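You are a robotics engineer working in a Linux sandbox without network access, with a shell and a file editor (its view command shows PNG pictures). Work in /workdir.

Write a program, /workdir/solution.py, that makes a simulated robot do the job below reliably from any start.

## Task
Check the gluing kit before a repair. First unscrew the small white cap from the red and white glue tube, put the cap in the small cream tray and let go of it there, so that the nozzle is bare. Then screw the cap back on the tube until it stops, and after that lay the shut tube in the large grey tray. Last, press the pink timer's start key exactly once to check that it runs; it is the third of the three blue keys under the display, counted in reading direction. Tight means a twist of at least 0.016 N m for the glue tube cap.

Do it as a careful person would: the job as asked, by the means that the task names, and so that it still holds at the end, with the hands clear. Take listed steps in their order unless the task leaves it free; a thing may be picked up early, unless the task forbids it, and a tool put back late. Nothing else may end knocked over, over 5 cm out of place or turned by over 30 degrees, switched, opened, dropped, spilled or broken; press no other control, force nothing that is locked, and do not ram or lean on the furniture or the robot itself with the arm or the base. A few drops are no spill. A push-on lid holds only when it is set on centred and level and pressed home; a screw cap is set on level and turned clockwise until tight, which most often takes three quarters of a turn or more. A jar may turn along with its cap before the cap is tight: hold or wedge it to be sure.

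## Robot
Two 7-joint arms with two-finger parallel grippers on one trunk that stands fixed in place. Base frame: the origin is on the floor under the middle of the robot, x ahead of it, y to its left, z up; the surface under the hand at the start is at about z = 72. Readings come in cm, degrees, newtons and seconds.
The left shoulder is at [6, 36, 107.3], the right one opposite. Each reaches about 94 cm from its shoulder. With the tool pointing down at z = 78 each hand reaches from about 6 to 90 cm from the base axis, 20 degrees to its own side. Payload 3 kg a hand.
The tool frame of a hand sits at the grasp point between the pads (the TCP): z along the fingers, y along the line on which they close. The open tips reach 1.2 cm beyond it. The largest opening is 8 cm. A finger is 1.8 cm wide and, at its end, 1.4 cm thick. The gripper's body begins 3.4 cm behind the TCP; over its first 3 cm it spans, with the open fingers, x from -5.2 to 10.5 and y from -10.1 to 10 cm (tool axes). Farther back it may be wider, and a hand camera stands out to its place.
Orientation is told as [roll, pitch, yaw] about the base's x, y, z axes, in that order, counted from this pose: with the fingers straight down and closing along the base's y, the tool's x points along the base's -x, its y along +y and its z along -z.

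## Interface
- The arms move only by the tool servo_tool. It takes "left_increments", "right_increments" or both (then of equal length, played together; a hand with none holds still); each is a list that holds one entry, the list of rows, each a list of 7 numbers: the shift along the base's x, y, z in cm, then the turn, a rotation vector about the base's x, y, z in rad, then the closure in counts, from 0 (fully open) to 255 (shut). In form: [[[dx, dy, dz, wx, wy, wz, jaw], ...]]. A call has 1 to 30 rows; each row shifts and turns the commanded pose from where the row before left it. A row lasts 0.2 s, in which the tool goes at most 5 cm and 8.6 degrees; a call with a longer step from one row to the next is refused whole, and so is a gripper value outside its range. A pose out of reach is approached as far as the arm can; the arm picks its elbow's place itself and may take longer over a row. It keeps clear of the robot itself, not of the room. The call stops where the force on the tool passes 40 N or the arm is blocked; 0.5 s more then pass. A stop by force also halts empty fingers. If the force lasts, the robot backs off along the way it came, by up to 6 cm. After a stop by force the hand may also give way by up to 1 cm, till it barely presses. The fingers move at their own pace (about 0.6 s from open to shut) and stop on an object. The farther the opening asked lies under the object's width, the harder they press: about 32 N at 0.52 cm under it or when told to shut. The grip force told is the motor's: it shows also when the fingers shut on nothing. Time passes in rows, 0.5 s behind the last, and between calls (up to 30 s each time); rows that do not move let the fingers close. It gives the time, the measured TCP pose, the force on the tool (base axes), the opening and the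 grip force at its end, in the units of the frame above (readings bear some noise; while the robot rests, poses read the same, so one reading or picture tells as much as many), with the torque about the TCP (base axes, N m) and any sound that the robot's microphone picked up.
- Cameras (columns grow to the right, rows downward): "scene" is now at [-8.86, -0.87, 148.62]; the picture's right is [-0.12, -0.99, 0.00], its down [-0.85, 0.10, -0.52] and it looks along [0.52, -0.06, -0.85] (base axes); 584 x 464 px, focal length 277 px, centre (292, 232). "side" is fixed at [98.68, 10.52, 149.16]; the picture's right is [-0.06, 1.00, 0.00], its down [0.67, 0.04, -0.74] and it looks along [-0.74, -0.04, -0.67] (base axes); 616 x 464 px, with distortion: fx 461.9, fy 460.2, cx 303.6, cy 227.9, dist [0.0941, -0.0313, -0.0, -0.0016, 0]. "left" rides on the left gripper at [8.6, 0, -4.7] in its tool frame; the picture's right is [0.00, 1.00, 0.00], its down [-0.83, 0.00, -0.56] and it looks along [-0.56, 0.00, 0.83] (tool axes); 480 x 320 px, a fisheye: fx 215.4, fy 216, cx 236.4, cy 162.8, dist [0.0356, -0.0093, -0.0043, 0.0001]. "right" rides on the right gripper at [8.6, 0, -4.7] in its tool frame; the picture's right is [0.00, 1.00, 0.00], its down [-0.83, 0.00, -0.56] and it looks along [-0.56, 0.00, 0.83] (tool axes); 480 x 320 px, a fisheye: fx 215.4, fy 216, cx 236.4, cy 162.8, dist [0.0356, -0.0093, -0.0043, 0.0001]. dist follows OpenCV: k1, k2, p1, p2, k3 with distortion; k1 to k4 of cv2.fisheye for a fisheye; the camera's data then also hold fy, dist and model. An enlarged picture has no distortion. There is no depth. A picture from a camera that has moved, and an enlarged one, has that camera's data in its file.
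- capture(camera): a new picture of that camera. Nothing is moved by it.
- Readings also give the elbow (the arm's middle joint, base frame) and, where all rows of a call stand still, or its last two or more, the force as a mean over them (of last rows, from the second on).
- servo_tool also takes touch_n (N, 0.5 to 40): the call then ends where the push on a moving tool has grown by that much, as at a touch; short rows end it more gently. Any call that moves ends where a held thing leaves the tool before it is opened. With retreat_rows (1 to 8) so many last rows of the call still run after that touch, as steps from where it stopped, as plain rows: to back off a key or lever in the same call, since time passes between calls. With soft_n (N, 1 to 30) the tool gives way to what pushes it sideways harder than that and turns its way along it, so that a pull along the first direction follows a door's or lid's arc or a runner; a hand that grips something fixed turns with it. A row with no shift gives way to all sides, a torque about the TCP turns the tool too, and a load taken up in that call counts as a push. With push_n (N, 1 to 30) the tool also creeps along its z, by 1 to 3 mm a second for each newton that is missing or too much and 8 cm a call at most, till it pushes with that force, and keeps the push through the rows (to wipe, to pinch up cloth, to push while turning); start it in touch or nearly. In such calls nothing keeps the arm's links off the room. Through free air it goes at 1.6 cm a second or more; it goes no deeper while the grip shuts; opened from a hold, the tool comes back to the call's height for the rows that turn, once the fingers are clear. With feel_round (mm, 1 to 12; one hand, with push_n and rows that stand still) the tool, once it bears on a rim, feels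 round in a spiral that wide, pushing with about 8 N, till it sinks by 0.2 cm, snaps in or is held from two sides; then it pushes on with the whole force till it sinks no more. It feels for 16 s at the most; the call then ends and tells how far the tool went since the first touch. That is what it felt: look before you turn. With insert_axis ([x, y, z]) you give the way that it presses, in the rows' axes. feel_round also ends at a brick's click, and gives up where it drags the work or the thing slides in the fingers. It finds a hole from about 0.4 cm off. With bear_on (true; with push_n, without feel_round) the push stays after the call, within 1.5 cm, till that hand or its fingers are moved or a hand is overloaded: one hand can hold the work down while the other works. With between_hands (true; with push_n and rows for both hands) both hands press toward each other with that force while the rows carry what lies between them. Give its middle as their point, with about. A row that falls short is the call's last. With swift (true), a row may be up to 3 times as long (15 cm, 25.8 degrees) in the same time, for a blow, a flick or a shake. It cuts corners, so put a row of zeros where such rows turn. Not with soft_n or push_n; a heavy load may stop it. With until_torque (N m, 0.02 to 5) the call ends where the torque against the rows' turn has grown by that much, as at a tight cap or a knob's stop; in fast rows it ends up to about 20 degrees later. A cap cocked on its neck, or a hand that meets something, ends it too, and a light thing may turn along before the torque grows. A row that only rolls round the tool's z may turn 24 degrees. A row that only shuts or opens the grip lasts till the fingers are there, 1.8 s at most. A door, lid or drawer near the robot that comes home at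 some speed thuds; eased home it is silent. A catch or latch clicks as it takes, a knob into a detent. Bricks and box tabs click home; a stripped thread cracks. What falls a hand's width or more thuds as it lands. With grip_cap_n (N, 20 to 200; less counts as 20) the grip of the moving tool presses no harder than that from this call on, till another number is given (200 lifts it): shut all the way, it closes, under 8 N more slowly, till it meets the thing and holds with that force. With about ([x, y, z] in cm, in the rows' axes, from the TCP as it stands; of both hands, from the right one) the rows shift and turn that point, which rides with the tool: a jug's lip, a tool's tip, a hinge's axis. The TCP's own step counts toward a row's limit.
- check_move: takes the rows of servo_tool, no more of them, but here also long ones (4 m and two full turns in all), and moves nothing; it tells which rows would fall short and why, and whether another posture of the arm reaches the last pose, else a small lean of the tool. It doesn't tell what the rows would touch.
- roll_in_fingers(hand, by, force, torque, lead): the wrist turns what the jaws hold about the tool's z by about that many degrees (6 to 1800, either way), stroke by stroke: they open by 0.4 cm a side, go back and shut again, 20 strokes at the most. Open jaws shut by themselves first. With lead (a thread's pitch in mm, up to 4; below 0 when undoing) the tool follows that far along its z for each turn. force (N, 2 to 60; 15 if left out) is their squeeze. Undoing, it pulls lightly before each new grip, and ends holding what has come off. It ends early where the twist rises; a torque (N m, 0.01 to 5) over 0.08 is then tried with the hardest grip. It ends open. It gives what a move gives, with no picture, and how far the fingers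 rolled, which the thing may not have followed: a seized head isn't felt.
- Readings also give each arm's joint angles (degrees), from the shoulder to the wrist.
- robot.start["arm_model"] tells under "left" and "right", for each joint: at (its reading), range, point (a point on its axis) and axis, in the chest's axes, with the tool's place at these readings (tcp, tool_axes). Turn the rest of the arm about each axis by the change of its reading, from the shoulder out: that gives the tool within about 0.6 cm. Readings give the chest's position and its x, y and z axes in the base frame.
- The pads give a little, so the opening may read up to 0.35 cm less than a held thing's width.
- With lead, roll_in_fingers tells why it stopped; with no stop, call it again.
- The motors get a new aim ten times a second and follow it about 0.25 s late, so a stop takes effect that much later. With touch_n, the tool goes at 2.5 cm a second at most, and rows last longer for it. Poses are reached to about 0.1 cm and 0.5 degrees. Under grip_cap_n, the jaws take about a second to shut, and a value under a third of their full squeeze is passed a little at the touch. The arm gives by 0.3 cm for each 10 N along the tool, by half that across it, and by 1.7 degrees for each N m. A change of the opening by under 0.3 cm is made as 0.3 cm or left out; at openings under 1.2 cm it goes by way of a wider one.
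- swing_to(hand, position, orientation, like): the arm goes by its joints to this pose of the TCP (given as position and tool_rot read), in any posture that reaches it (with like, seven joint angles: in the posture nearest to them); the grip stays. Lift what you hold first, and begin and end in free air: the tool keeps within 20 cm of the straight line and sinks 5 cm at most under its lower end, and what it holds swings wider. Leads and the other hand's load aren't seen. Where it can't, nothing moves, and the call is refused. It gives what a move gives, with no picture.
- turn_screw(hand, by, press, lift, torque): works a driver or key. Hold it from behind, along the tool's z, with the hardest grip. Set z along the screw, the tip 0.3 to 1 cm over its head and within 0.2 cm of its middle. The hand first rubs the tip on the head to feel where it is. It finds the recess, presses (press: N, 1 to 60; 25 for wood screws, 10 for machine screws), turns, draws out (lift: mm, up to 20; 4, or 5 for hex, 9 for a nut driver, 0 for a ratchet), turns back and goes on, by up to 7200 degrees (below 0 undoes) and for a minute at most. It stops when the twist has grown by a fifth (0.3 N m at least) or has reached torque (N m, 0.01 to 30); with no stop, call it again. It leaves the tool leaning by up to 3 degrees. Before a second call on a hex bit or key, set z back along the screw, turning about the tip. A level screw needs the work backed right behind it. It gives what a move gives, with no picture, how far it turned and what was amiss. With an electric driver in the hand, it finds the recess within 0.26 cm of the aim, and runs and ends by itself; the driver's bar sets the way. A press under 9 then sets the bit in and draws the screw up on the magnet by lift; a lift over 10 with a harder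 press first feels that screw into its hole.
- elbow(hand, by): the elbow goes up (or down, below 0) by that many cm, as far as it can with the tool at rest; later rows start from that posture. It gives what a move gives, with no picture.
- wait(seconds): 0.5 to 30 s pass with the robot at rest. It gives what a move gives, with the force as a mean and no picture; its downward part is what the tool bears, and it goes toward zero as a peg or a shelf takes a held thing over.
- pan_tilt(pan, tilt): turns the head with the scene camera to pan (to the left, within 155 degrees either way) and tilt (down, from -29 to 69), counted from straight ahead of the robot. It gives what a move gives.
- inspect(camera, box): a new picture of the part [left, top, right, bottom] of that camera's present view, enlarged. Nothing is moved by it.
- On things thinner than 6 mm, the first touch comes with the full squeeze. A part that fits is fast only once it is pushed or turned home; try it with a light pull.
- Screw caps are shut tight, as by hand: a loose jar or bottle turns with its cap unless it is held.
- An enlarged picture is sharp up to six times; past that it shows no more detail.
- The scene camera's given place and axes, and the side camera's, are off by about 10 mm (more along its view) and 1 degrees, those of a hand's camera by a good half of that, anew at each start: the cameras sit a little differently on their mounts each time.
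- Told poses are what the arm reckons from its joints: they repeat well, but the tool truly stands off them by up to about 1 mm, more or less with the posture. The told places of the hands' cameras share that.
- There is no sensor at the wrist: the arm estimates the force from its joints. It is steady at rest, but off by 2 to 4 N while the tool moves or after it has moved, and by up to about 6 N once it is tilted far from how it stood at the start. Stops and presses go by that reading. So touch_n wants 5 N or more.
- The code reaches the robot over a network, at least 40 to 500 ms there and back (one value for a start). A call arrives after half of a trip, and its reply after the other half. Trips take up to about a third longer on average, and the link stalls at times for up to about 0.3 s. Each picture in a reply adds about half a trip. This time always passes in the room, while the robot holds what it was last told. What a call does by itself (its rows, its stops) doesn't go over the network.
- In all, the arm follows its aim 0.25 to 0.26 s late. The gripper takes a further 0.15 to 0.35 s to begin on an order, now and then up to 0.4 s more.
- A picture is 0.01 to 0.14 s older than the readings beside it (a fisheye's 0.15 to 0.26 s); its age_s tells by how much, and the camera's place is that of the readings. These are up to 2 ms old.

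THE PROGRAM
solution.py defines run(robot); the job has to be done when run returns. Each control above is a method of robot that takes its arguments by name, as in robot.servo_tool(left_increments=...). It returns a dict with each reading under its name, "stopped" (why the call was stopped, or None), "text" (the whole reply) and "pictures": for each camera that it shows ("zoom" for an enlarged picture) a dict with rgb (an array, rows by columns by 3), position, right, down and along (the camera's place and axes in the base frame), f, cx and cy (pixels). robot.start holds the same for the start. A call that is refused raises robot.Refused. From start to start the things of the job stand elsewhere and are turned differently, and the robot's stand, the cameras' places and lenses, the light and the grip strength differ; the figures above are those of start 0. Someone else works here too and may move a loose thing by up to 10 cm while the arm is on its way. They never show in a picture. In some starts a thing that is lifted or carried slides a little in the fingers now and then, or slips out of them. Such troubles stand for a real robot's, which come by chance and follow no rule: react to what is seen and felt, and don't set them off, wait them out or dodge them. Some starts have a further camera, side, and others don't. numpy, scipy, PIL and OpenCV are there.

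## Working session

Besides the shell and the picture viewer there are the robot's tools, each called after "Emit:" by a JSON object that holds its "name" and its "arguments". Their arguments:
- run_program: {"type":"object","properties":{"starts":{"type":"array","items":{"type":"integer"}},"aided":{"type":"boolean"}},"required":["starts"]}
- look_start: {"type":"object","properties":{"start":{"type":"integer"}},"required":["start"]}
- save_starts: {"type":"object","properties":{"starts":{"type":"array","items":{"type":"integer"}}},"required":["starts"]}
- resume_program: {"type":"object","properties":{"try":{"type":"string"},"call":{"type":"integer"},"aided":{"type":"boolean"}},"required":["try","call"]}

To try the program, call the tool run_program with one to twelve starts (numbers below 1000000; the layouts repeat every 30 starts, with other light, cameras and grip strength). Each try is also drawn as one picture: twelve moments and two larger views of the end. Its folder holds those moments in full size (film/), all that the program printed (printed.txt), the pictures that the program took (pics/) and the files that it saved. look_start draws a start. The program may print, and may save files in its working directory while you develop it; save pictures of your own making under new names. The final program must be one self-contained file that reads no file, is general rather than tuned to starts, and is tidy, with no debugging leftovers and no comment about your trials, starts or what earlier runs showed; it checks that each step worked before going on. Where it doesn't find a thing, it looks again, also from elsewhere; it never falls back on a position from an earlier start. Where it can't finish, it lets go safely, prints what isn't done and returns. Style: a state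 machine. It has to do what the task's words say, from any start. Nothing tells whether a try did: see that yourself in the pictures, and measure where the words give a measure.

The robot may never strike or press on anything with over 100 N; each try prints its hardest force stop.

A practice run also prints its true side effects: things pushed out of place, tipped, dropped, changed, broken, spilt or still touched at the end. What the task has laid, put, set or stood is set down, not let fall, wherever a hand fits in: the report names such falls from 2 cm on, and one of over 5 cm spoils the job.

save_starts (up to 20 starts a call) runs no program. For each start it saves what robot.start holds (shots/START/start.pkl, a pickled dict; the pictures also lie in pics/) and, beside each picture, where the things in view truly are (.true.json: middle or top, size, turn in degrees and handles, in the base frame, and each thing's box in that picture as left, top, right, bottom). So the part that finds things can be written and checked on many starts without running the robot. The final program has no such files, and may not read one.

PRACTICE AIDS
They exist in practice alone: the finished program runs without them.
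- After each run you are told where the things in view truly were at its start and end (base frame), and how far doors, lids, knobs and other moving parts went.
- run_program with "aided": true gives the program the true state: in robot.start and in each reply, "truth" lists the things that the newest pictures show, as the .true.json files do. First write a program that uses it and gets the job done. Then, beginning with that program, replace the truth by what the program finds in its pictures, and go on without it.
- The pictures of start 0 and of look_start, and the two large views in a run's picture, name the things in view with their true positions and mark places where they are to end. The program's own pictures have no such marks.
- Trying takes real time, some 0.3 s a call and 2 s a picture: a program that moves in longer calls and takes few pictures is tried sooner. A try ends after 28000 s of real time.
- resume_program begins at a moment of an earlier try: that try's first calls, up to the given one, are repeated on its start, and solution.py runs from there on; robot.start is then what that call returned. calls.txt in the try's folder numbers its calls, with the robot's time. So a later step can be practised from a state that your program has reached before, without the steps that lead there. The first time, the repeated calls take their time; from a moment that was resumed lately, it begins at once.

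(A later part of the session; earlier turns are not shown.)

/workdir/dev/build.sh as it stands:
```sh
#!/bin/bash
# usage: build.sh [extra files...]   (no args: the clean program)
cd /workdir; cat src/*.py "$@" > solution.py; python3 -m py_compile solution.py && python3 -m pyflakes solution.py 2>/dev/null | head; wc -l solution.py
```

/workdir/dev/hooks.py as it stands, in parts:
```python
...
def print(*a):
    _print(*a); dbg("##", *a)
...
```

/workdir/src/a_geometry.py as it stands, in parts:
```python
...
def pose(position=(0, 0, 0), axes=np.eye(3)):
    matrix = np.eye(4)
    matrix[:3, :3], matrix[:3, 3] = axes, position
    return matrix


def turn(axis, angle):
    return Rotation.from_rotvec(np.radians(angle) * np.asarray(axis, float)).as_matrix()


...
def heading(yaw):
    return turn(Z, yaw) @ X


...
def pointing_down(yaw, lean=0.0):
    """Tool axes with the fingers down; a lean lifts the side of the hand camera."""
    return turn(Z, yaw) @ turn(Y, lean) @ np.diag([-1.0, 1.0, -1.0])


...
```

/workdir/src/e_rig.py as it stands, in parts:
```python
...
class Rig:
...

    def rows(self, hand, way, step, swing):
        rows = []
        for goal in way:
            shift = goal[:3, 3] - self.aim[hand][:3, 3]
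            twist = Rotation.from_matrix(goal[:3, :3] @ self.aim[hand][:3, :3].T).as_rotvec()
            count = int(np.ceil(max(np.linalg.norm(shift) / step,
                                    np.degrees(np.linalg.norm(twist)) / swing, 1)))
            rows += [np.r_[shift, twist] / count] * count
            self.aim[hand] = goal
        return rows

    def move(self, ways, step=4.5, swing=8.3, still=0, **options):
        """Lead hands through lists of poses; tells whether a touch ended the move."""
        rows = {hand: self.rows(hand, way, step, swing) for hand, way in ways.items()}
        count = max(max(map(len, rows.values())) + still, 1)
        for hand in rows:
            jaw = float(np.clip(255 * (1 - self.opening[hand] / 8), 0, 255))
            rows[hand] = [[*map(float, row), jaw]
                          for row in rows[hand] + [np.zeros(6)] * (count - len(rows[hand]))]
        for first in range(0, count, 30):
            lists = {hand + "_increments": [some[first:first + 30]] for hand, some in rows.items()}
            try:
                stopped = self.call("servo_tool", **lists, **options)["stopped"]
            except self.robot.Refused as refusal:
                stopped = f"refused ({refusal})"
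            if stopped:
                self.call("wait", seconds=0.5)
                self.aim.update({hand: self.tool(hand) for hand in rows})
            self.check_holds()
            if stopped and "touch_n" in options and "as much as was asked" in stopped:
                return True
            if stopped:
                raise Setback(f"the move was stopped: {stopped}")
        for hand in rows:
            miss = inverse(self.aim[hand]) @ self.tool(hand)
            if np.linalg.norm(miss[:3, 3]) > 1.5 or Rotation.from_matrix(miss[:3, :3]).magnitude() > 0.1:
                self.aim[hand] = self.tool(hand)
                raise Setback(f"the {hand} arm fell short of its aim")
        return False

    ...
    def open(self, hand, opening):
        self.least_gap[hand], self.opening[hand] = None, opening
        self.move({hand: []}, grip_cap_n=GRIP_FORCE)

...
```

Emit:
{"name": "resume_program", "arguments": {"try": "014_start33", "call": 81}}

```text
start 33: the program ran to its end; ended at 198 s after 110 calls; force stops 0; side effects: glue tube is still touched; glue tube/cap is still touched; picture: runs/015_start33/film.png
truly, at the start (base frame, cm): glue tube middle [48.0, 9.9, 72.8], turned -90.0 degrees; glue tube cap middle [41.8, 9.8, 73.3], turned -90.0 degrees; screw tray top [67.5, 3.9, 72.6], turned -83.0 degrees; scrap tray top [50.2, -19.2, 72.3], turned 101.0 degrees; timer start key middle [60.4, 30.0, 74.3], slid to -0.0 (shut 0.0, open 0.2); scrap tray middle [50.2, -19.2, 74.6], turned 101.0 degrees; timer second key middle [60.4, 32.0, 74.3], slid to -0.0 (shut 0.0, open 0.2); screw tray middle [67.4, 3.9, 73.2], turned -83.0 degrees; timer minute key middle [60.4, 34.0, 74.3], slid to -0.0 (shut 0.0, open 0.2); pink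 kitchen timer middle [63.0, 32.0, 74.3], turned -90.0 degrees; test lamp cord middle [78.2, 36.9, 74.7]; test lamp plug middle [83.4, 28.0, 76.5], turned -86.0 degrees; soldering iron plug middle [83.8, 23.0, 76.5], turned -86.0 degrees; blue notebook cover middle [80.5, -26.4, 72.5], turned to -0.0 degrees (shut 0.0, open 180.0); blue notebook middle [80.6, -26.5, 72.2], turned -72.0 degrees; blue mains tester middle [71.5, -42.6, 72.7], turned -87.0 degrees
truly, at the end (base frame, cm): glue tube middle [58.8, 6.5, 86.5], turned -173.0 degrees; glue tube cap middle [58.9, 6.4, 93.6], turned -170.0 degrees; screw tray top [67.5, 3.9, 72.6], turned -83.0 degrees; scrap tray top [50.2, -19.2, 72.3], turned 101.0 degrees; timer start key middle [60.4, 30.0, 74.3], slid to -0.0 (shut 0.0, open 0.2); screw tray middle [67.5, 3.9, 73.2], turned -83.0 degrees; power strip switch middle [84.6, 11.8, 75.4], turned to -0.0 degrees (shut 0.0, open 24.0); timer second key middle [60.4, 32.0, 74.3], slid to -0.0 (shut 0.0, open 0.2); pink kitchen timer middle [63.0, 32.0, 74.3], turned -90.0 degrees; scrap tray middle [50.2, -19.2, 74.6], turned 101.0 degrees; timer minute key middle [60.4, 34.0, 74.3], slid to -0.0 (shut 0.0, open 0.2); power strip middle [84.1, 19.2, 73.6], turned -86.0 degrees; soldering iron plug middle [83.8, 23.0, 76.5], turned -86.0 degrees; test lamp plug middle [83.4, 28.0, 76.5], turned -86.0 degrees; red-ringed circuit board middle [88.5, -5.1, 72.7], turned -84.0 degrees; test lamp cord middle [78.2, 36.9, 74.7]
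truly, parts that move: timer start key slides from 0 (shut) to 2 (open) mm: -0 at the start, -0 to -0 on the way, -0 at the end; timer second key slides from 0 (shut) to 2 (open) mm: -0 at the start, -0 to -0 on the way, -0 at the end; timer minute key slides from 0 (shut) to 2 (open) mm: -0 at the start, -0 to -0 on the way, -0 at the end; blue notebook cover turns from 0 (shut) to 180 (open) degrees: -0 at the start, -0 to -0 on the way, -0 at the end; power strip switch turns from 0 (shut) to 24 (open) degrees: -0 at the start, -0 to -0 on the way, -0 at the end
2 93.84] down [58.88  6.32 93.47] dF [ 0.53  0.65 -2.58] n 1  [-0.01 -0.01]
[58.88  6.41] up [58.9   6.4  93.77] down [58.9   6.43 93.47] dF [ 1.05 -0.69 -4.2 ] n 2  [ 0.04  0.    0.02 -0.01]
[58.8   6.41] up [58.8   6.4  93.79] down [58.76  6.36 93.48] dF [-0.12 -0.52 -3.69] n 1  [ 0.   -0.01]
[58.72  6.41] up [58.8   6.37 93.8 ] down [58.81  6.36 93.43] dF [ 0.15 -0.76 -2.45] n 3  [-0.03 -0.03 -0.03  0.09  0.08 -0.04]
[58.64  6.41] up [58.62  6.46 93.76] down [58.66  6.43 93.43] dF [ 0.3  -0.27 -2.72] n 3  [ 0.07  0.05 -0.03 -0.06 -0.02  0.05]
[58.56  6.41] up [58.54  6.36 93.78] down [58.52  6.34 93.43] dF [ 0.59 -0.02 -2.61] n 3  [ 0.02  0.04  0.02  0.03 -0.02 -0.05]
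[58.56  6.49] up [58.57  6.49 93.88] down [58.58  6.49 93.47] dF [-0.39 -0.52 -3.13] n 1  [0.01 0.  ]
[58.64  6.49] up [58.64  6.51 93.83] down [58.68  6.49 93.46] dF [ 0.01  0.18 -4.62] n 1  [0.   0.02]
[58.72  6.49] up [58.74  6.45 93.75] down [58.79  6.45 93.47] dF [ 2.05  0.7  -3.58] n 3  [ 0.01  0.06  0.03 -0.04  0.02 -0.04]
[58.8   6.49] up [58.8   6.47 93.84] down [58.8   6.46 93.48] dF [ 0.6   0.47 -4.  ] n 2  [ 0.02 -0.03  0.   -0.02]
[58.88  6.49] up [58.88  6.46 93.81] down [58.88  6.5  93.37] dF [ 1.08 -0.11 -3.17] n 3  [ 0.   -0.06 -0.06  0.01  0.   -0.03]
[58.88  6.57] up [58.88  6.59 93.84] down [58.87  6.55 93.5 ] dF [ 0.01 -0.47 -2.32] n 2  [ 0.03 -0.05  0.    0.02]
[58.8   6.57] up [58.76  6.57 93.86] down [58.76  6.56 93.48] dF [-0.97 -1.33 -3.38] n 3  [ 0.    0.07  0.06 -0.03 -0.04  0.  ]
[58.72  6.57] up [58.77  6.54 93.73] down [58.81  6.52 93.49] dF [ 0.42 -0.06 -4.13] n 3  [ 0.02 -0.03 -0.04  0.08  0.05 -0.03]
[58.64  6.57] up [58.62  6.53 93.78] down [58.65  6.5  93.43] dF [ 0.06  0.03 -4.25] n 3  [ 0.08 -0.03 -0.05  0.07 -0.02 -0.04]
[58.56  6.57] up [58.58  6.63 93.8 ] down [58.61  6.57 93.44] dF [ 0.84 -0.9  -2.3 ] n 3  [ 0.02  0.06 -0.02 -0.05  0.02  0.06]
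[58.56  6.25] up [58.6   6.21 93.76] down [58.6   6.22 93.43] dF [ 0.17  0.21 -3.67] n 3  [ 0.    0.06  0.02 -0.04  0.04 -0.04]
[58.64  6.25] up [58.65  6.27 93.8 ] down [58.66  6.29 93.46] dF [ 0.8   0.05 -2.84] n 2  [ 0.01 -0.08  0.01  0.02]
[58.72  6.25] up [58.77  6.26 93.75] down [58.79  6.23 93.45] dF [ 0.3  -0.99 -3.97] n 3  [-0.07  0.01  0.03  0.01  0.05  0.01]
[58.8   6.25] up [58.85  6.26 93.85] down [58.84  6.26 93.45] dF [ 1.93 -1.15 -3.08] n 3  [ 0.04  0.02 -0.07 -0.07  0.05  0.01]
[58.88  6.25] up [58.89  6.26 93.79] down [58.88  6.24 93.42] dF [ 1.4  -0.34 -4.85] n 2  [-0.04  0.01  0.01  0.01]
```

```bash
cd /workdir; head -8 runs/015_start33/printed.txt | cut -c1-600; cat runs/014_start33/dbg.txt | sed -n 40,95p | cut -c1-200
```

```text
[58.88  6.46 96.53] ['stopped', 'text', 'clock', 'left_position', 'left_tool_rot', 'left_force', 'left_mean force', 'left_moment', 'left_finger_gap', 'left_grasp_force', 'left_joint angles', 'left_elbow', 'right_position', 'right_tool_rot', 'right_force', 'right_mean force', 'right_moment', 'right_finger_gap', 'right_grasp_force', 'right_joint angles', 'right_elbow', 'chest position', 'chest axes', 'head pan, tilt', 'pictures']
[58.75  6.28 93.83]
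[58.56  6.33] up [58.57  6.32 93.86] down [58.57  6.36 93.43] dF [-1.11  0.07 -2.2 ] n 1  [ 0.01 -0.01]
[58.64  6.33] up [58.59  6.34 93.67] down [58.65  6.29 93.42] dF [ 0.47  0.59 -3.74] n 3  [-0.06  0.01  0.05 -0.01 -0.05  0.01]
[58.72  6.33] up [58.77  6.37 93.87] down [58.71  6.34 93.3 ] dF [-0.28 -0.1  -0.23] n 3 IN [-0.08 -0.04  0.04  0.04  0.05  0.04]
[58.8   6.33] up [58.81  6.33 93.8 ] down [58.87  6.3  93.46] dF [ 0.9  -1.58 -2.26] n 1  [0.01 0.  ]
[58.88  6.33] up [58.87  6.32 93.84] down [58.88  6.32 93.47] dF [ 0.53  0.65 -2.58] n 1  [-0.01 -0.01]
[58.88  6.41] up [58.9   6.4  93.77] down [58.9   6.43 93.47] dF [ 1.05 -0.69 -4.2 ] n 2  [ 0.04  0.    0.02 -0.01]
27 33.8 spin<sight_tube L L [58.98  6.29 97.04] y-170 j-130 g 2.44 F [-0.5  0.4  0.3] | R [58.9  6.1 89. ] j-148 g 2.35 F [ 3.   2.5 -0.1] Mz -0.06  
28 pic 11 left look<sight_tube tube [58.8, 6.5, 86.8] t1 y-174.0  cap [58.8, 6.4, 92.9] t1 y-174.0
   fit 10 sight_tube<unscrew pics [8, 9, 10, 11] v [-0.03 -0.2   0.01  0.05  0.38 -2.31 -0.18  0.03  0.01] sh [0.44 0.75 0.69 0.29 0.76 0.32 0.71]
29 35.5 grip_cap<unscrew L L [58.74  6.3  92.9 ] y-173 j-129 g 2.44 F [-1.1 -0.2 -1.5] | R [58.9  6.1 89. ] j-148 g 2.35 F [ 3.   2.5 -0.1] Mz -0.06  
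30 36.9 open<grasp L L [58.74  6.31 92.91] y-173 j-130 g 1.15 F [-1.1 -0.  -1.6] | R [58.9  6.1 89. ] j-148 g 2.35 F [ 3.   2.4 -0.2] Mz -0.04  
31 41.6 spin<unscrew L L [58.72  6.3  93.1 ] y62 j93 g 1.15 F [ 0.5 -1.1 -0.6] | R [58.9  6.1 89. ] j-148 g 2.35 F [2.  0.5 1.5] Mz -0.17  
32 42.7 open<fresh_grip L L [58.75  6.27 93.17] y62 j93 g 2.35 F [ 0.1 -0.6 -1.1] | R [58.9  6.1 89. ] j-148 g 2.35 F [2.5 1.1 0.5] Mz -0.05  
33 45.7 spin<fresh_grip L L [58.7   6.32 93.15] y-178 j-135 g 2.35 F [ 0.9 -0.3 -1.9] | R [58.9  6.1 89. ] j-148 g 2.35 F [3.6 2.  0. ] Mz 0.1  
34 47.0 open<grasp L L [58.7   6.25 93.15] y-178 j-134 g 1.12 F [-0.2 -1.4 -1. ] | R [58.9  6.1 89. ] j-148 g 2.35 F [3.5 2.1 0.1] Mz 0.11  
35 51.5 spin<unscrew L L [58.74  6.28 93.28] y61 j92 g 1.12 F [ 0.  -1.1 -2.8] | R [58.9  6.1 89. ] j-148 g 2.35 F [3.1 1.9 0.6] Mz -0.07  
36 52.5 open<fresh_grip L L [58.74  6.28 93.29] y61 j92 g 2.32 F [-1.2 -1.1 -2.3] | R [58.9  6.1 89. ] j-148 g 2.35 F [ 3.7  1.7 -0.3] Mz -0.06  
37 55.5 spin<fresh_grip L L [58.75  6.3  93.31] y-179 j-136 g 2.32 F [ 1.  -0.5  0.2] | R [58.9  6.1 89. ] j-148 g 2.35 F [ 2.9  2.7 -1. ] Mz -0.19  
38 56.6 open<grasp L L [58.75  6.27 93.3 ] y-179 j-136 g 1.12 F [0.  0.1 0.4] | R [58.9  6.1 89. ] j-148 g 2.35 F [ 2.8  2.4 -1.1] Mz -0.18  
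39 61.1 spin<unscrew L L [58.72  6.27 93.47] y61 j92 g 1.12 F [ 0.3  0.  -0.3] | R [58.9  6.1 89. ] j-148 g 2.35 F [ 2.6  2.1 -1.1] Mz -0.02  
40 62.3 cap_is_caught<unscrew L L [58.71  6.25 93.7 ] y61 j92 g 1.12 F [-0.7  0.2 -1. ] | R [58.9  6.1 89. ] j-148 g 2.35 F [ 2.8  1.8 -1.3] Mz -0.02  
41 63.4 cap_is_caught<unscrew L L [58.71  6.27 93.91] y61 j92 g 1.12 F [-0.4 -0.9  0.2] | R [58.9  6.1 89. ] j-148 g 2.35 F [ 2.8  1.8 -1.3] Mz -0.01  
42 64.6 unscrew<_run_code L L [58.77  6.18 97.28] y61 j92 g 1.12 F [-0.2 -1.9 -1.4] | R [58.9  6.1 89. ] j-148 g 2.35 F [ 2.9  1.9 -1.3] Mz -0.03  
43 65.9 spin<unscrew L L [58.77  6.17 97.3 ] y10 j42 g 1.12 F [ 0.3 -0.9 -0.9] | R [58.9  6.1 89. ] j-148 g 2.35 F [ 2.8  1.8 -1.4] Mz -0.03  
44 pic 12 left look<sight_cap_and_neck tube [58.8, 6.4, 86.8] t0 y-174.0  cap [58.9, 6.3, 97.2] t2 y130.0
45 pic 13 right look<sight_cap_and_neck tube [58.8, 6.4, 86.8] t0 y-174.0  cap [58.9, 6.3, 97.2] t2 y130.0
   fit 11 measure_held_cap<sight_cap_and_neck pics [12] v [-0.01  0.   -0.09 -0.49  0.27] sh [0.63]
   fit 12 sight_cap_and_neck<unscrew pics [8, 12, 13] v [-0.03  0.03 -0.01  0.1  -0.53 -0.3  -0.14  0.02  0.    0.01 -0.02 -0.   -0.55 -0.2 ] sh [0.64 0.88 0.51 0.62 0.46 0.72]
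##   the cap is off and the nozzle is bare
## 66 s: STOW_CAP
46 66.9 shift<rise L L [58.76  6.19 97.71] y10 j42 g 1.12 F [-1.5 -1.4 -1.3] | R [58.9  6.1 89. ] j-148 g 2.35 F [ 2.8  1.8 -1.3] Mz -0.03  
47 68.6 go<make_room R L [58.77  6.14 97.71] y10 j42 g 1.12 F [-0.5  0.3 -1.6] | R [ 54.9 -14.   89. ] j-158 g 2.32 F [2.8 1.5 0.6] Mz -0.2  
48 70.2 go<approach L L [68.57  3.59 83.18] y35 j64 g 1.12 F [ 0.3 -1.1  0.2] | R [ 54.9 -14.   89. ] j-158 g 2.32 F [ 3.1  0.6 -0.3] Mz 0.18  
49 pic 14 left look<look_for tube [54.9, -13.6, 86.5] t0 y176.0  cap [68.7, 3.7, 82.9] t0 y155.0
   fit 13 refine<spot_in pics [14] v [ 0.04 -0.06  0.35 -1.22  0.04  2.79] sh [0.74]
50 pic 15 left look<stow_cap tube [54.9, -13.6, 86.5] t0 y176.0  cap [68.7, 3.7, 83.0] t0 y155.0
   fit 14 measure_held_cap<stow_cap pics [15] v [-0.04  0.   -0.2   0.62  0.11] sh [0.65]
51 71.5 stow_cap<_run_code L L [67.28  3.74 77.53] y37 j66 g 1.12 F [ 0.3 -1.8 -1.2] | R [ 54.9 -14.   89. ] j-158 g 2.32 F [ 2.   1.  -0.6] Mz 0.1  
52 73.4 stow_cap<_run_code L L [67.28  3.75 75.07] y37 j66 g 1.12 F [ 0.8 -0.7 -1.2] | R [ 54.9 -14.   89. ] j-158 g 2.32 F [ 2.4  1.1 -0.2] Mz 0.13  
53 74.6 shift<lower_until_borne L L [67.28  3.75 74.93] y37 j66 g 1.12 F [ 1.2 -0.4 -1.5] | R [ 54.9 -14.   89. ] j-158 g 2.32 F [ 2.4  1.1 -0.2] Mz 0.12  
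54 75.7 shift<lower_until_borne L L [67.27  3.75 74.81] y37 j66 g 1.12 F [ 0.6 -0.8 -1.9] | R [ 54.9 -14.   89. ] j-158 g 2.32 F [ 2.4  1.1 -0.2] Mz 0.13  
55 76.9 shift<lower_until_borne L L [67.29  3.76 74.65] y37 j66 g 1.12 F [-0.   0.5 -0.6] | R [ 54.9 -14.   89. ] j-158 g 2.32 F [ 2.4  1.1 -0.2] Mz 0.12  
56 78.0 shift<lower_until_borne L L [67.29  3.75 74.5 ] y37 j66 g 1.12 F [ 0.6  0.  -0.4] | R [ 54.9 -14.   89. ] j-158 g 2.32 F [ 2.4  1.1 -0.2] Mz 0.12  
57 79.2 shift<lower_until_borne L L [67.31  3.75 74.49] y37 j66 g 1.12 F [0.6 0.3 1.7] | R [ 54.9 -14.   89. ] j-158 g 2.32 F [ 2.4  1.1 -0.2] Mz 0.11  
58 79.9 shift<stow_cap L L [67.31  3.75 74.49] y37 j66 g 1.12 F [1.1 0.3 2.1] | R [ 54.9 -14.   89. ] j-158 g 2.32 F [ 2.4  1.1 -0.3] Mz 0.1  
59 81.0 open<stow_cap L L [67.32  3.75 74.39] y37 j66 g 2.3 F [1.1 0.4 1.2] | R [ 54.9 -14.   89. ] j-158 g 2.32 F [ 2.4  1.1 -0.3] Mz 0.13  
60 82.2 shift<stow_cap L L [67.24  3.73 77.91] y37 j67 g 2.3 F [ 1.3 -1.  -0.3] | R [ 54.9 -14.   89. ] j-158 g 2.32 F [ 2.7  1.3 -0.5] Mz 0.05  
61 83.1 go<view_cap L L [67.33  3.76 80.67] y37 j67 g 2.3 F [ 0.3 -0.4 -2.3] | R [ 54.9 -14.   89. ] j-158 g 2.32 F [ 3.5  1.9 -0.2] Mz 0.12  
62 pic 16 left look<view_cap tube [54.9, -13.6, 86.4] t0 y176.0  cap [67.4, 3.9, 74.2] t3 y157.0
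63 84.6 spin<view_cap L L [67.32  3.78 80.71] y-23 j13 g 2.3 F [-0.4 -0.7  0.5] | R [ 54.9 -13.9  89. ] j-158 g 2.32 F [3.6 2.1 0.1] Mz 0.06  
64 pic 17 left look<view_cap tube [54.9, -13.6, 86.5] t0 y176.0  cap [67.4, 3.9, 74.2] t3 y157.0
   fit 15 refine<best_cap pics [16, 17] v [-0.05  0.01  0.03  2.7   0.13] sh [0.74 0.61]
65 pic 18 left look<look_for tube [54.9, -13.6, 86.4] t0 y176.0  cap [67.4, 3.9, 74.2] t3 y157.0
   fit 16 refine<spot_in pics [18] v [-0.3  -0.21  0.16 -0.11 -0.77  0.97] sh [0.53]
##   the cap rests in the cream tray
## 85 s: FETCH_CAP
66 86.0 fetch_cap<_run_code L L [67.31  3.87 77.61] y-23 j13 g 2.3 F [-0.7 -0.6 -1.8] | R [ 54.9 -14.   89. ] j-158 g 2.32 F [ 4.2  2.2 -0.3] Mz 0.2  
67 pic 19 left look<fetch_cap tube [54.9, -13.6, 86.5] t0 y176.0  cap [67.4, 3.9, 74.2] t3 y157.0
   fit 17 refine<fetch_cap pics [19] v [ 0.04 -0.   -0.05  0.35 -0.57] sh [0.63]
68 88.1 go<fetch_cap L L [67.38  3.88 74.42] y-23 j13 g 2.3 F [ 1.1 -0.2 -0.2] | R [ 54.9 -14.   89. ] j-158 g 2.32 F [ 4.2  2.1 -0.3] Mz 0.19  
69 89.4 open<grasp L L [67.32  3.88 74.38] y-23 j13 g 1.12 F [ 0.7  0.  -0.1] | R [ 54.9 -14.   89. ] j-158 g 2.32 F [ 4.2  2.2 -0.3] Mz 0.19  
70 90.6 shift<fetch_cap L L [67.28  3.88 78.35] y-23 j13 g 1.12 F [ 0.8 -1.2  0.5] | R [ 54.9 -14.   89. ] j-158 g 2.32 F [ 3.6  1.8 -0.2] Mz 0.16  
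```

```bash
cd /workdir; cat > dev/x1.py <<'EOF'
def run(robot):
    np.set_printoptions(precision=2, suppress=True, linewidth=200)
    o = robot.wait(seconds=0.5); last = [o]
    A = [pose(o["left_position"], pointing_down(10))]
    err = []
    def go(goals, step=0.15, still=0):
        rows = []
        for g in goals:
            sh = g[:3, 3] - A[0][:3, 3]; tw = Rotation.from_matrix(g[:3, :3] @ A[0][:3, :3].T).as_rotvec()
            n = int(np.ceil(max(np.linalg.norm(sh) / step, np.degrees(np.linalg.norm(tw)) / 3, 1)))
            rows += [[*map(float, np.r_[sh, tw] / n), 255]] * n; A[0] = g
        last[0] = robot.servo_tool(left_increments=[rows + [[0, 0, 0, 0, 0, 0, 255]] * still]); return np.array(last[0]["left_position"]) - A[0][:3, 3]
    F = lambda: np.array(last[0].get("right_mean force", last[0]["right_force"]))
    C = np.array([58.71, 6.34, 93.55 - 1.7])
    def at(d, tilt=0, az=0):
        R = turn(np.cross(Z, heading(az)), tilt)
        return pose(C + d + R @ (1.7 * Z), R @ pointing_down(10))
    e = [go([at(np.array([0, 0, 0.45]))], 1, 2)]; f0 = F()
    for d in ((.45, 0), (-.45, 0), (0, .45), (0, -.45)):
        e.append(go([at(np.r_[d, 0.45])], 0.3, 2)); print("lat", d, F() - f0)
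    print("bias", np.array(e)); C -= np.mean(e, axis=0)
    for tilt, az in ((7, 0), (7, 90)):
        h = heading(az)
        for ex, ey in ((0, 0), (0, .1), (0, -.1), (.1, 0), (-.1, 0), (-.08, .08), (0, .16), (0, -.16)):
            E = ex * h + ey * np.cross(Z, h)
            go([at(E + .18 * h + .35 * Z, tilt, az)], 0.4, 2); f0 = F()
            go([at(E + .18 * h - .18 * Z, tilt, az)], 0.15, 2); f1 = F() - f0
            go([at(E - .15 * h - .2 * Z, tilt, az)], 0.08, 2); f2 = F() - f0
            r = go([at(E - .05 * h - .3 * Z, 0, az)], 0.1, 2); f3 = F() - f0
            print(tilt, az, (ex, ey), f1, f2, f3, r, "IN" if f3[2] > -1.8 else "")
            go([at(E + .35 * Z)], 0.3)
EOF
dev/build.sh dev/x1.py
```

```text
1588 solution.py
```

Emit:
{"name": "resume_program", "arguments": {"try": "014_start33", "call": 81}}

```text
start 33: the program ran to its end; ended at 235 s after 86 calls; force stops 0; side effects: glue tube is still touched; glue tube/cap is still touched; picture: runs/016_start33/film.png
truly, at the start (base frame, cm): glue tube middle [48.0, 9.9, 72.8], turned -90.0 degrees; glue tube cap middle [41.8, 9.8, 73.3], turned -90.0 degrees; screw tray top [67.5, 3.9, 72.6], turned -83.0 degrees; scrap tray top [50.2, -19.2, 72.3], turned 101.0 degrees; timer start key middle [60.4, 30.0, 74.3], slid to -0.0 (shut 0.0, open 0.2); scrap tray middle [50.2, -19.2, 74.6], turned 101.0 degrees; timer second key middle [60.4, 32.0, 74.3], slid to -0.0 (shut 0.0, open 0.2); screw tray middle [67.4, 3.9, 73.2], turned -83.0 degrees; timer minute key middle [60.4, 34.0, 74.3], slid to -0.0 (shut 0.0, open 0.2); pink kitchen timer middle [63.0, 32.0, 74.3], turned -90.0 degrees; test lamp cord middle [78.2, 36.9, 74.7]; test lamp plug middle [83.4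, 28.0, 76.5], turned -86.0 degrees; soldering iron plug middle [83.8, 23.0, 76.5], turned -86.0 degrees; blue notebook cover middle [80.5, -26.4, 72.5], turned to -0.0 degrees (shut 0.0, open 180.0); blue notebook middle [80.6, -26.5, 72.2], turned -72.0 degrees; blue mains tester middle [71.5, -42.6, 72.7], turned -87.0 degrees
truly, at the end (base frame, cm): glue tube middle [58.8, 6.5, 86.4], turned -172.0 degrees; glue tube cap middle [58.7, 6.2, 94.5], turned -170.0 degrees; screw tray top [67.5, 3.9, 72.6], turned -83.0 degrees; scrap tray top [50.2, -19.2, 72.3], turned 101.0 degrees; timer start key middle [60.4, 30.0, 74.3], slid to -0.0 (shut 0.0, open 0.2); screw tray middle [67.5, 3.9, 73.2], turned -83.0 degrees; timer second key middle [60.4, 32.0, 74.3], slid to -0.0 (shut 0.0, open 0.2); pink kitchen timer middle [63.0, 32.0, 74.3], turned -90.0 degrees; scrap tray middle [50.2, -19.2, 74.6], turned 101.0 degrees; timer minute key middle [60.4, 34.0, 74.3], slid to -0.0 (shut 0.0, open 0.2); power strip middle [84.1, 19.2, 73.6], turned -86.0 degrees; soldering iron plug middle [83.8, 23.0, 76.5], turned -86.0 degrees; test lamp plug middle [83.4, 28.0, 76.5], turned -86.0 degrees; test lamp cord middle [78.2, 36.9, 74.7]; blue notebook cover middle [80.5, -26.4, 72.5], turned to -0.0 degrees (shut 0.0, open 180.0); blue notebook middle [80.6, -26.5, 72.2], turned -72.0 degrees
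truly, parts that move: timer start key slides from 0 (shut) to 2 (open) mm: -0 at the start, -0 to -0 on the way, -0 at the end; timer second key slides from 0 (shut) to 2 (open) mm: -0 at the start, -0 to -0 on the way, -0 at the end; timer minute key slides from 0 (shut) to 2 (open) mm: -0 at the start, -0 to -0 on the way, -0 at the end; blue notebook cover turns from 0 (shut) to 180 (open) degrees: -0 at the start, -0 to -0 on the way, -0 at the end
lat (0.45, 0) [ 3.25  0.72 -0.1 ]
lat (-0.45, 0) [-2.94  0.41  0.01]
lat (0, 0.45) [ 0.99  2.49 -0.44]
lat (0, -0.45) [ 0.91  0.38 -0.22]
bias [[-0.01 -0.06  0.03]
 [-0.11 -0.08 -0.03]
 [ 0.13  0.    0.05]
 [-0.03 -0.06  0.01]
 [ 0.   -0.07  0.05]]
7 0 (0, 0) [-0.53 -0.02 -1.28] [-4.16  0.11  0.81] [-5.42 -1.61  0.56] [-0.09 -0.07  0.11] IN
7 0 (0, 0.1) [ 0.76  0.71 -0.54] [-2.94  0.4   0.75] [-1.58 -0.35  0.1 ] [-0.06 -0.09  0.17] IN
7 0 (0, -0.1) [ 0.32 -0.01 -0.26] [-4.27 -0.96  0.86] [-3.42 -0.52 -0.21] [-0.07 -0.07  0.18] IN
7 0 (0.1, 0) [ 0.89 -1.03  0.11] [-3.85 -1.33  0.93] [-2.54 -1.19  0.98] [-0.13 -0.12  0.25] IN
7 0 (-0.1, 0) [0.   0.16 0.12] [-2.03  1.25  0.31] [-4.33 -1.46  0.16] [-0.11 -0.1   0.33] IN
7 0 (-0.08, 0.08) [ 0.25  0.1  -0.42] [-1.93 -0.06 -0.6 ] [-3.59 -0.46 -0.54] [-0.12 -0.07  0.39] IN
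7 0 (0, 0.16) [ 0.59  0.48 -0.09] [-1.51  0.68  0.23] [-2.26  0.41  0.99] [-0.13 -0.08  0.43] IN
7 0 (0, -0.16) [ 0.92 -0.29 -6.57] [-1.96  0.17 -7.6 ] [-2.53  0.01 -8.87] [-0.11 -0.15  0.86] 
7 90 (0, 0) [-0.44  0.97 -4.72] [-0.51 -1.01 -4.66] [ 1.31  0.66 -6.49] [-0.08 -0.19  0.8 ] 
7 90 (0, 0.1) [ 0.39 -0.69 -3.33] [ 0.68 -1.36 -4.33] [ 0.92 -1.32 -5.44] [-0.09 -0.18  0.8 ] 
7 90 (0, -0.1) [-0.26 -0.7  -3.52] [ 0.3  -3.   -2.85] [-0.28 -1.09 -3.65] [-0.11 -0.15  0.82] 
7 90 (0.1, 0) [-0.23 -0.9  -2.7 ] [ 0.36 -2.38 -3.13] [ 0.61 -1.23 -5.56] [-0.08 -0.18  0.8 ] 
7 90 (-0.1, 0) [-0.16  0.02 -2.07] [-0.52 -0.57 -3.56] [-1.11 -1.45 -4.8 ] [-0.11 -0.19  0.8 ] 
7 90 (-0.08, 0.08) [-0.01 -0.36 -0.45] [-0.21 -0.52 -1.45] [ 0.02 -0.35 -2.88] [-0.11 -0.21  0.86] 
7 90 (0, 0.16) [ 0.21  0.32 -0.32] [-0.37 -0.56  0.11] [ 0.32 -0.55 -1.92] [-0.12 -0.21  0.85] 
7 90 (0, -0.16) [-0.12  0.67 -0.47] [-0.05  0.03 -0.32] [-0.05  0.06 -0.3 ] [-0.13 -0.26  0.76] IN
```

```bash
cd /workdir; cat runs/016_start33/printed.txt
```

```text
lat (0.45, 0) [ 3.25  0.72 -0.1 ]
lat (-0.45, 0) [-2.94  0.41  0.01]
lat (0, 0.45) [ 0.99  2.49 -0.44]
lat (0, -0.45) [ 0.91  0.38 -0.22]
bias [[-0.01 -0.06  0.03]
 [-0.11 -0.08 -0.03]
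 [ 0.13  0.    0.05]
 [-0.03 -0.06  0.01]
 [ 0.   -0.07  0.05]]
7 0 (0, 0) [-0.53 -0.02 -1.28] [-4.16  0.11  0.81] [-5.42 -1.61  0.56] [-0.09 -0.07  0.11] IN
7 0 (0, 0.1) [ 0.76  0.71 -0.54] [-2.94  0.4   0.75] [-1.58 -0.35  0.1 ] [-0.06 -0.09  0.17] IN
7 0 (0, -0.1) [ 0.32 -0.01 -0.26] [-4.27 -0.96  0.86] [-3.42 -0.52 -0.21] [-0.07 -0.07  0.18] IN
7 0 (0.1, 0) [ 0.89 -1.03  0.11] [-3.85 -1.33  0.93] [-2.54 -1.19  0.98] [-0.13 -0.12  0.25] IN
7 0 (-0.1, 0) [0.   0.16 0.12] [-2.03  1.25  0.31] [-4.33 -1.46  0.16] [-0.11 -0.1   0.33] IN
7 0 (-0.08, 0.08) [ 0.25  0.1  -0.42] [-1.93 -0.06 -0.6 ] [-3.59 -0.46 -0.54] [-0.12 -0.07  0.39] IN
7 0 (0, 0.16) [ 0.59  0.48 -0.09] [-1.51  0.68  0.23] [-2.26  0.41  0.99] [-0.13 -0.08  0.43] IN
7 0 (0, -0.16) [ 0.92 -0.29 -6.57] [-1.96  0.17 -7.6 ] [-2.53  0.01 -8.87] [-0.11 -0.15  0.86] 
7 90 (0, 0) [-0.44  0.97 -4.72] [-0.51 -1.01 -4.66] [ 1.31  0.66 -6.49] [-0.08 -0.19  0.8 ] 
7 90 (0, 0.1) [ 0.39 -0.69 -3.33] [ 0.68 -1.36 -4.33] [ 0.92 -1.32 -5.44] [-0.09 -0.18  0.8 ] 
7 90 (0, -0.1) [-0.26 -0.7  -3.52] [ 0.3  -3.   -2.85] [-0.28 -1.09 -3.65] [-0.11 -0.15  0.82] 
7 90 (0.1, 0) [-0.23 -0.9  -2.7 ] [ 0.36 -2.38 -3.13] [ 0.61 -1.23 -5.56] [-0.08 -0.18  0.8 ] 
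7 90 (-0.1, 0) [-0.16  0.02 -2.07] [-0.52 -0.57 -3.56] [-1.11 -1.45 -4.8 ] [-0.11 -0.19  0.8 ] 
7 90 (-0.08, 0.08) [-0.01 -0.36 -0.45] [-0.21 -0.52 -1.45] [ 0.02 -0.35 -2.88] [-0.11 -0.21  0.86] 
7 90 (0, 0.16) [ 0.21  0.32 -0.32] [-0.37 -0.56  0.11] [ 0.32 -0.55 -1.92] [-0.12 -0.21  0.85] 
7 90 (0, -0.16) [-0.12  0.67 -0.47] [-0.05  0.03 -0.32] [-0.05  0.06 -0.3 ] [-0.13 -0.26  0.76] IN
```

```bash
cd /workdir; cat > dev/x1.py <<'EOF'
def run(robot):
    np.set_printoptions(precision=3, suppress=True, linewidth=200)
    def mv(row, n=30):
        o = robot.servo_tool(left_increments=[[[*row, 255]] * n]); return np.r_[o["left_position"], o["left_tool_rot"]]
    p = mv([0, 0, 1, 0, 0, 0], 2)
    for row, reps in (([0, 0, .004, 0, 0, .0004], 2), ([0, 0, .014, 0, 0, .0014], 2), ([0, 0, .016, 0, 0, .004], 1), ([0, 0, .104, 0, 0, .014], 1)):
        for _ in range(reps): q = mv(row)
        print(row, "asked", np.array(row)[[2, 5]] * 30 * reps * [1, 57.296], "got", (q - p)[[2, 5]]); p = q
EOF
dev/build.sh dev/x1.py
```

```text
1565 solution.py
```

Emit:
{"name": "resume_program", "arguments": {"try": "014_start33", "call": 81}}

```text
start 33: the program ran to its end; ended at 140 s after 7 calls; force stops 0; side effects: glue tube is still touched; glue tube/cap is still touched; picture: runs/017_start33/film.png
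truly, at the start (base frame, cm): glue tube middle [48.0, 9.9, 72.8], turned -90.0 degrees; glue tube cap middle [41.8, 9.8, 73.3], turned -90.0 degrees; screw tray top [67.5, 3.9, 72.6], turned -83.0 degrees; scrap tray top [50.2, -19.2, 72.3], turned 101.0 degrees; timer start key middle [60.4, 30.0, 74.3], slid to -0.0 (shut 0.0, open 0.2); scrap tray middle [50.2, -19.2, 74.6], turned 101.0 degrees; timer second key middle [60.4, 32.0, 74.3], slid to -0.0 (shut 0.0, open 0.2); screw tray middle [67.4, 3.9, 73.2], turned -83.0 degrees; timer minute key middle [60.4, 34.0, 74.3], slid to -0.0 (shut 0.0, open 0.2); pink kitchen timer middle [63.0, 32.0, 74.3], turned -90.0 degrees; test lamp cord middle [78.2, 36.9, 74.7]; test lamp plug middle [83.4, 28.0, 76.5], turned -86.0 degrees; soldering iron plug middle [83.8, 23.0, 76.5], turned -86.0 degrees; blue notebook cover middle [80.5, -26.4, 72.5], turned to -0.0 degrees (shut 0.0, open 180.0); blue notebook middle [80.6, -26.5, 72.2], turned -72.0 degrees; blue mains tester middle [71.5, -42.6, 72.7], turned -87.0 degrees
truly, at the end (base frame, cm): glue tube middle [58.8, 6.4, 86.5], turned -173.0 degrees; glue tube cap middle [58.9, 6.5, 102.6], turned -133.0 degrees; screw tray top [67.5, 3.9, 72.6], turned -83.0 degrees; scrap tray top [50.2, -19.2, 72.3], turned 101.0 degrees; timer start key middle [60.4, 30.0, 74.3], slid to -0.0 (shut 0.0, open 0.2); screw tray middle [67.5, 3.9, 73.2], turned -83.0 degrees; timer second key middle [60.4, 32.0, 74.3], slid to -0.0 (shut 0.0, open 0.2); pink kitchen timer middle [63.0, 32.0, 74.3], turned -90.0 degrees; scrap tray middle [50.2, -19.2, 74.6], turned 101.0 degrees; timer minute key middle [60.4, 34.0, 74.3], slid to -0.0 (shut 0.0, open 0.2); power strip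 middle [84.1, 19.2, 73.6], turned -86.0 degrees; soldering iron plug middle [83.8, 23.0, 76.5], turned -86.0 degrees; test lamp plug middle [83.4, 28.0, 76.5], turned -86.0 degrees; test lamp cord middle [78.2, 36.9, 74.7]; soldering iron stand middle [93.8, 10.9, 73.5], turned -122.0 degrees; blue notebook cover middle [80.5, -26.4, 72.5], turned to -0.0 degrees (shut 0.0, open 180.0)
truly, parts that move: timer start key slides from 0 (shut) to 2 (open) mm: -0 at the start, -0 to -0 on the way, -0 at the end; timer second key slides from 0 (shut) to 2 (open) mm: -0 at the start, -0 to -0 on the way, -0 at the end; timer minute key slides from 0 (shut) to 2 (open) mm: -0 at the start, -0 to -0 on the way, -0 at the end; blue notebook cover turns from 0 (shut) to 180 (open) degrees: -0 at the start, -0 to -0 on the way, -0 at the end
[0, 0, 0.004, 0, 0, 0.0004] asked [0.24  1.375] got [-0.01  1.  ]
[0, 0, 0.014, 0, 0, 0.0014] asked [0.84  4.813] got [0.59 5.  ]
[0, 0, 0.016, 0, 0, 0.004] asked [0.48  6.876] got [0.65 6.7 ]
[0, 0, 0.104, 0, 0, 0.014] asked [ 3.12  24.064] got [ 3.  24.1]
```

```bash
cd /workdir; python3 - <<'EOF'
p='src/e_rig.py';s=open(p).read()
old=s[s.index("    def rows(self, hand, way, step, swing):"):s.index("    def move(self")]
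new='''    def rows(self, hand, way, step, swing):
        """Increments that lead through poses; the robot takes shifts in whole 0.01 cm."""
        rows = []
        for goal in way:
            start = self.aim[hand]
            twist = Rotation.from_matrix(goal[:3, :3] @ start[:3, :3].T).as_rotvec()
            count = int(np.ceil(max(np.linalg.norm(goal[:3, 3] - start[:3, 3]) / step,
                                    np.degrees(np.linalg.norm(twist)) / swing, 1)))
            places = np.linspace(start[:3, 3], goal[:3, 3], count + 1).round(2)
            rows += [np.r_[shift, twist / count] for shift in np.diff(places, axis=0)]
            self.aim[hand] = goal
        return rows

'''
open(p,'w').write(s.replace(old,new))
EOF
cat > dev/x1.py <<'EOF'
def run(robot):
    np.set_printoptions(precision=2, suppress=True, linewidth=200)
    o = robot.wait(seconds=0.5); last = [o]
    A = [pose(o["left_position"], pointing_down(10))]
    def go(goals, step=0.15, still=0):
        rows = []
        for g in goals:
            sh = g[:3, 3] - A[0][:3, 3]; tw = Rotation.from_matrix(g[:3, :3] @ A[0][:3, :3].T).as_rotvec()
            n = int(np.ceil(max(np.linalg.norm(sh) / step, np.degrees(np.linalg.norm(tw)) / 3, 1)))
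            for d in np.diff(np.linspace(A[0][:3, 3], g[:3, 3], n + 1).round(2), axis=0): rows.append([*map(float, np.r_[d, tw / n]), 255])
            A[0] = g
        last[0] = robot.servo_tool(left_increments=[rows + [[0, 0, 0, 0, 0, 0, 255]] * still]); return np.array(last[0]["left_position"]) - A[0][:3, 3]
    F = lambda: np.array(last[0].get("right_mean force", last[0]["right_force"]))
    C = np.array([58.71, 6.34, 93.55 - 1.7])
    def at(d, tilt=0, az=0):
        R = turn(np.cross(Z, heading(az)), tilt)
        return pose(C + d + R @ (1.7 * Z), R @ pointing_down(10))
    e = [go([at(np.array([0, 0, 0.35]))], 1, 2)]
    for d in ((.15, 0), (-.15, 0), (0, .15), (0, -.15)):
        e.append(go([at(np.r_[d, 0.35])], 0.3, 1))
    print("bias", np.mean(e, axis=0)); C -= np.mean(e, axis=0)
    errs = ((0, 0), (0, .08), (0, -.08), (.1, 0), (-.1, 0), (0, .14), (0, -.14))
    for tilt, az in ((6, 180), (6, 90)):
        h = heading(az)
        for ex, ey in errs:
            E = ex * h + ey * np.cross(Z, h)
            go([at(E + .13 * h + .3 * Z, tilt, az)], 0.4, 2); f0 = F()
            go([at(E + .13 * h - .17 * Z, tilt, az), at(E - .16 * h - .2 * Z, tilt, az)], 0.1, 2); f2 = F() - f0
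            r = go([at(E - .03 * h - .3 * Z, 0, az)], 0.1, 2); f3 = F() - f0
            print(tilt, az, (ex, ey), f2, f3, r, "IN" if f3[2] > -1.8 else "")
            go([at(E + .3 * Z)], 0.3)
    for ex, ey in errs[1:]:
        E = np.array([ex, ey, 0])
        go([at(E + .3 * Z)], 0.4, 2); f0 = F()
        go([at(E - .2 * Z)], 0.2, 2); out = [(F() - f0)[2]]
        for rad in (0.1, 0.16, 0.22, 0.28):
            if out[-1] > -1.3: break
            go([at(E + rad * heading(a) - .2 * Z) for a in range(0, 400, 40)] + [at(E - .2 * Z)], 0.3, 2); out.append((F() - f0)[2])
        print("spiral", (ex, ey), np.array(out), F() - f0)
        go([at(E + .3 * Z)], 0.3)
EOF
dev/build.sh dev/x1.py
```

```text
1599 solution.py
```

Emit:
{"name": "resume_program", "arguments": {"try": "014_start33", "call": 81}}

```text
start 33: the program ran to its end; ended at 280 s after 98 calls; force stops 0; side effects: glue tube is still touched; glue tube/cap is still touched; picture: runs/018_start33/film.png
truly, at the start (base frame, cm): glue tube middle [48.0, 9.9, 72.8], turned -90.0 degrees; glue tube cap middle [41.8, 9.8, 73.3], turned -90.0 degrees; screw tray top [67.5, 3.9, 72.6], turned -83.0 degrees; scrap tray top [50.2, -19.2, 72.3], turned 101.0 degrees; timer start key middle [60.4, 30.0, 74.3], slid to -0.0 (shut 0.0, open 0.2); scrap tray middle [50.2, -19.2, 74.6], turned 101.0 degrees; timer second key middle [60.4, 32.0, 74.3], slid to -0.0 (shut 0.0, open 0.2); screw tray middle [67.4, 3.9, 73.2], turned -83.0 degrees; timer minute key middle [60.4, 34.0, 74.3], slid to -0.0 (shut 0.0, open 0.2); pink kitchen timer middle [63.0, 32.0, 74.3], turned -90.0 degrees; test lamp cord middle [78.2, 36.9, 74.7]; test lamp plug middle [83.4, 28.0, 76.5], turned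 -86.0 degrees; soldering iron plug middle [83.8, 23.0, 76.5], turned -86.0 degrees; blue notebook cover middle [80.5, -26.4, 72.5], turned to -0.0 degrees (shut 0.0, open 180.0); blue notebook middle [80.6, -26.5, 72.2], turned -72.0 degrees; blue mains tester middle [71.5, -42.6, 72.7], turned -87.0 degrees
truly, at the end (base frame, cm): glue tube middle [58.8, 6.5, 86.5], turned -172.0 degrees; glue tube cap middle [58.8, 6.3, 93.6], turned -170.0 degrees; screw tray top [67.5, 3.9, 72.6], turned -83.0 degrees; scrap tray top [50.2, -19.2, 72.3], turned 101.0 degrees; timer start key middle [60.4, 30.0, 74.3], slid to -0.0 (shut 0.0, open 0.2); screw tray middle [67.5, 3.9, 73.2], turned -83.0 degrees; timer second key middle [60.4, 32.0, 74.3], slid to -0.0 (shut 0.0, open 0.2); pink kitchen timer middle [63.0, 32.0, 74.3], turned -90.0 degrees; scrap tray middle [50.2, -19.2, 74.6], turned 101.0 degrees; timer minute key middle [60.4, 34.0, 74.3], slid to -0.0 (shut 0.0, open 0.2); power strip middle [84.1, 19.2, 73.6], turned -86.0 degrees; soldering iron plug middle [83.8, 23.0, 76.5], turned -86.0 degrees; test lamp plug middle [83.4, 28.0, 76.5], turned -86.0 degrees; test lamp cord middle [78.2, 36.9, 74.7]; blue notebook cover middle [80.5, -26.4, 72.5], turned to -0.0 degrees (shut 0.0, open 180.0); blue notebook middle [80.6, -26.5, 72.2], turned -72.0 degrees
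truly, parts that move: timer start key slides from 0 (shut) to 2 (open) mm: -0 at the start, -0 to -0 on the way, -0 at the end; timer second key slides from 0 (shut) to 2 (open) mm: -0 at the start, -0 to -0 on the way, -0 at the end; timer minute key slides from 0 (shut) to 2 (open) mm: -0 at the start, -0 to -0 on the way, -0 at the end; blue notebook cover turns from 0 (shut) to 180 (open) degrees: -0 at the start, -0 to -0 on the way, -0 at the end
bias [-0.03 -0.05  0.03]
6 180 (0, 0) [ 3.41 -0.35 -2.46] [ 1.02  0.92 -1.57] [-0.01 -0.12  0.28] IN
6 180 (0, 0.08) [ 2.5  -0.27 -5.76] [ 1.42  0.13 -5.88] [-0.05 -0.08  0.26] 
6 180 (0, -0.08) [ 5.05 -1.48  0.52] [ 1.54 -1.46  1.1 ] [-0.05 -0.05  0.04] IN
6 180 (0.1, 0) [ 3.73  2.49 -1.46] [ 0.99  1.22 -0.87] [-0.02 -0.03  0.05] IN
6 180 (-0.1, 0) [ 3.04 -0.65 -1.21] [ 0.93 -0.11 -0.39] [-0.06 -0.05  0.01] IN
6 180 (0, 0.14) [ 2.92 -0.07 -4.43] [ 2.05  1.3  -5.11] [-0.03 -0.09  0.27] 
6 180 (0, -0.14) [ 5.92 -0.08  1.  ] [ 4.98 -0.17  0.21] [-0.09 -0.05 -0.02] IN
6 90 (0, 0) [-0.2  -2.44 -0.06] [-0.96  0.33  0.44] [-0.02 -0.02 -0.  ] IN
6 90 (0, 0.08) [-0.78 -2.13 -0.74] [ 0.54 -1.63 -0.66] [ 0.   -0.02  0.02] IN
6 90 (0, -0.08) [-1.15 -3.14  0.12] [-1.08 -0.8   1.15] [-0.04 -0.02 -0.05] IN
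6 90 (0.1, 0) [-0.82 -2.2  -0.1 ] [-0.48 -0.29  1.47] [-0.03 -0.05 -0.04] IN
6 90 (-0.1, 0) [ 0.34 -1.57 -5.  ] [ 0.37 -1.   -4.32] [ 0.01 -0.03  0.3 ] 
6 90 (0, 0.14) [-1.44 -2.23 -4.12] [-0.94 -1.37 -3.91] [ 0.   -0.03  0.27] 
6 90 (0, -0.14) [-1.09 -2.78 -5.85] [ 0.91 -1.6  -6.33] [0.04 0.   0.27] 
spiral (0, 0.08) [-3.14 -4.45 -3.52  3.03] [-1.57  1.14  3.03]
spiral (0, -0.08) [-4.37 -4.41 -3.97  0.46] [-0.31 -2.    0.46]
spiral (0.1, 0) [-2.43 -3.93 -4.01  1.2 ] [ 3.38 -1.54  1.2 ]
spiral (-0.1, 0) [-3.72 -4.72  1.  ] [ 0.2  -0.49  1.  ]
spiral (0, 0.14) [-3.84 -4.52 -3.19 -3.28  2.81] [1.08 2.06 2.81]
spiral (0, -0.14) [-3.42 -4.48 -5.15 -0.08] [ 0.53  0.59 -0.08]
```

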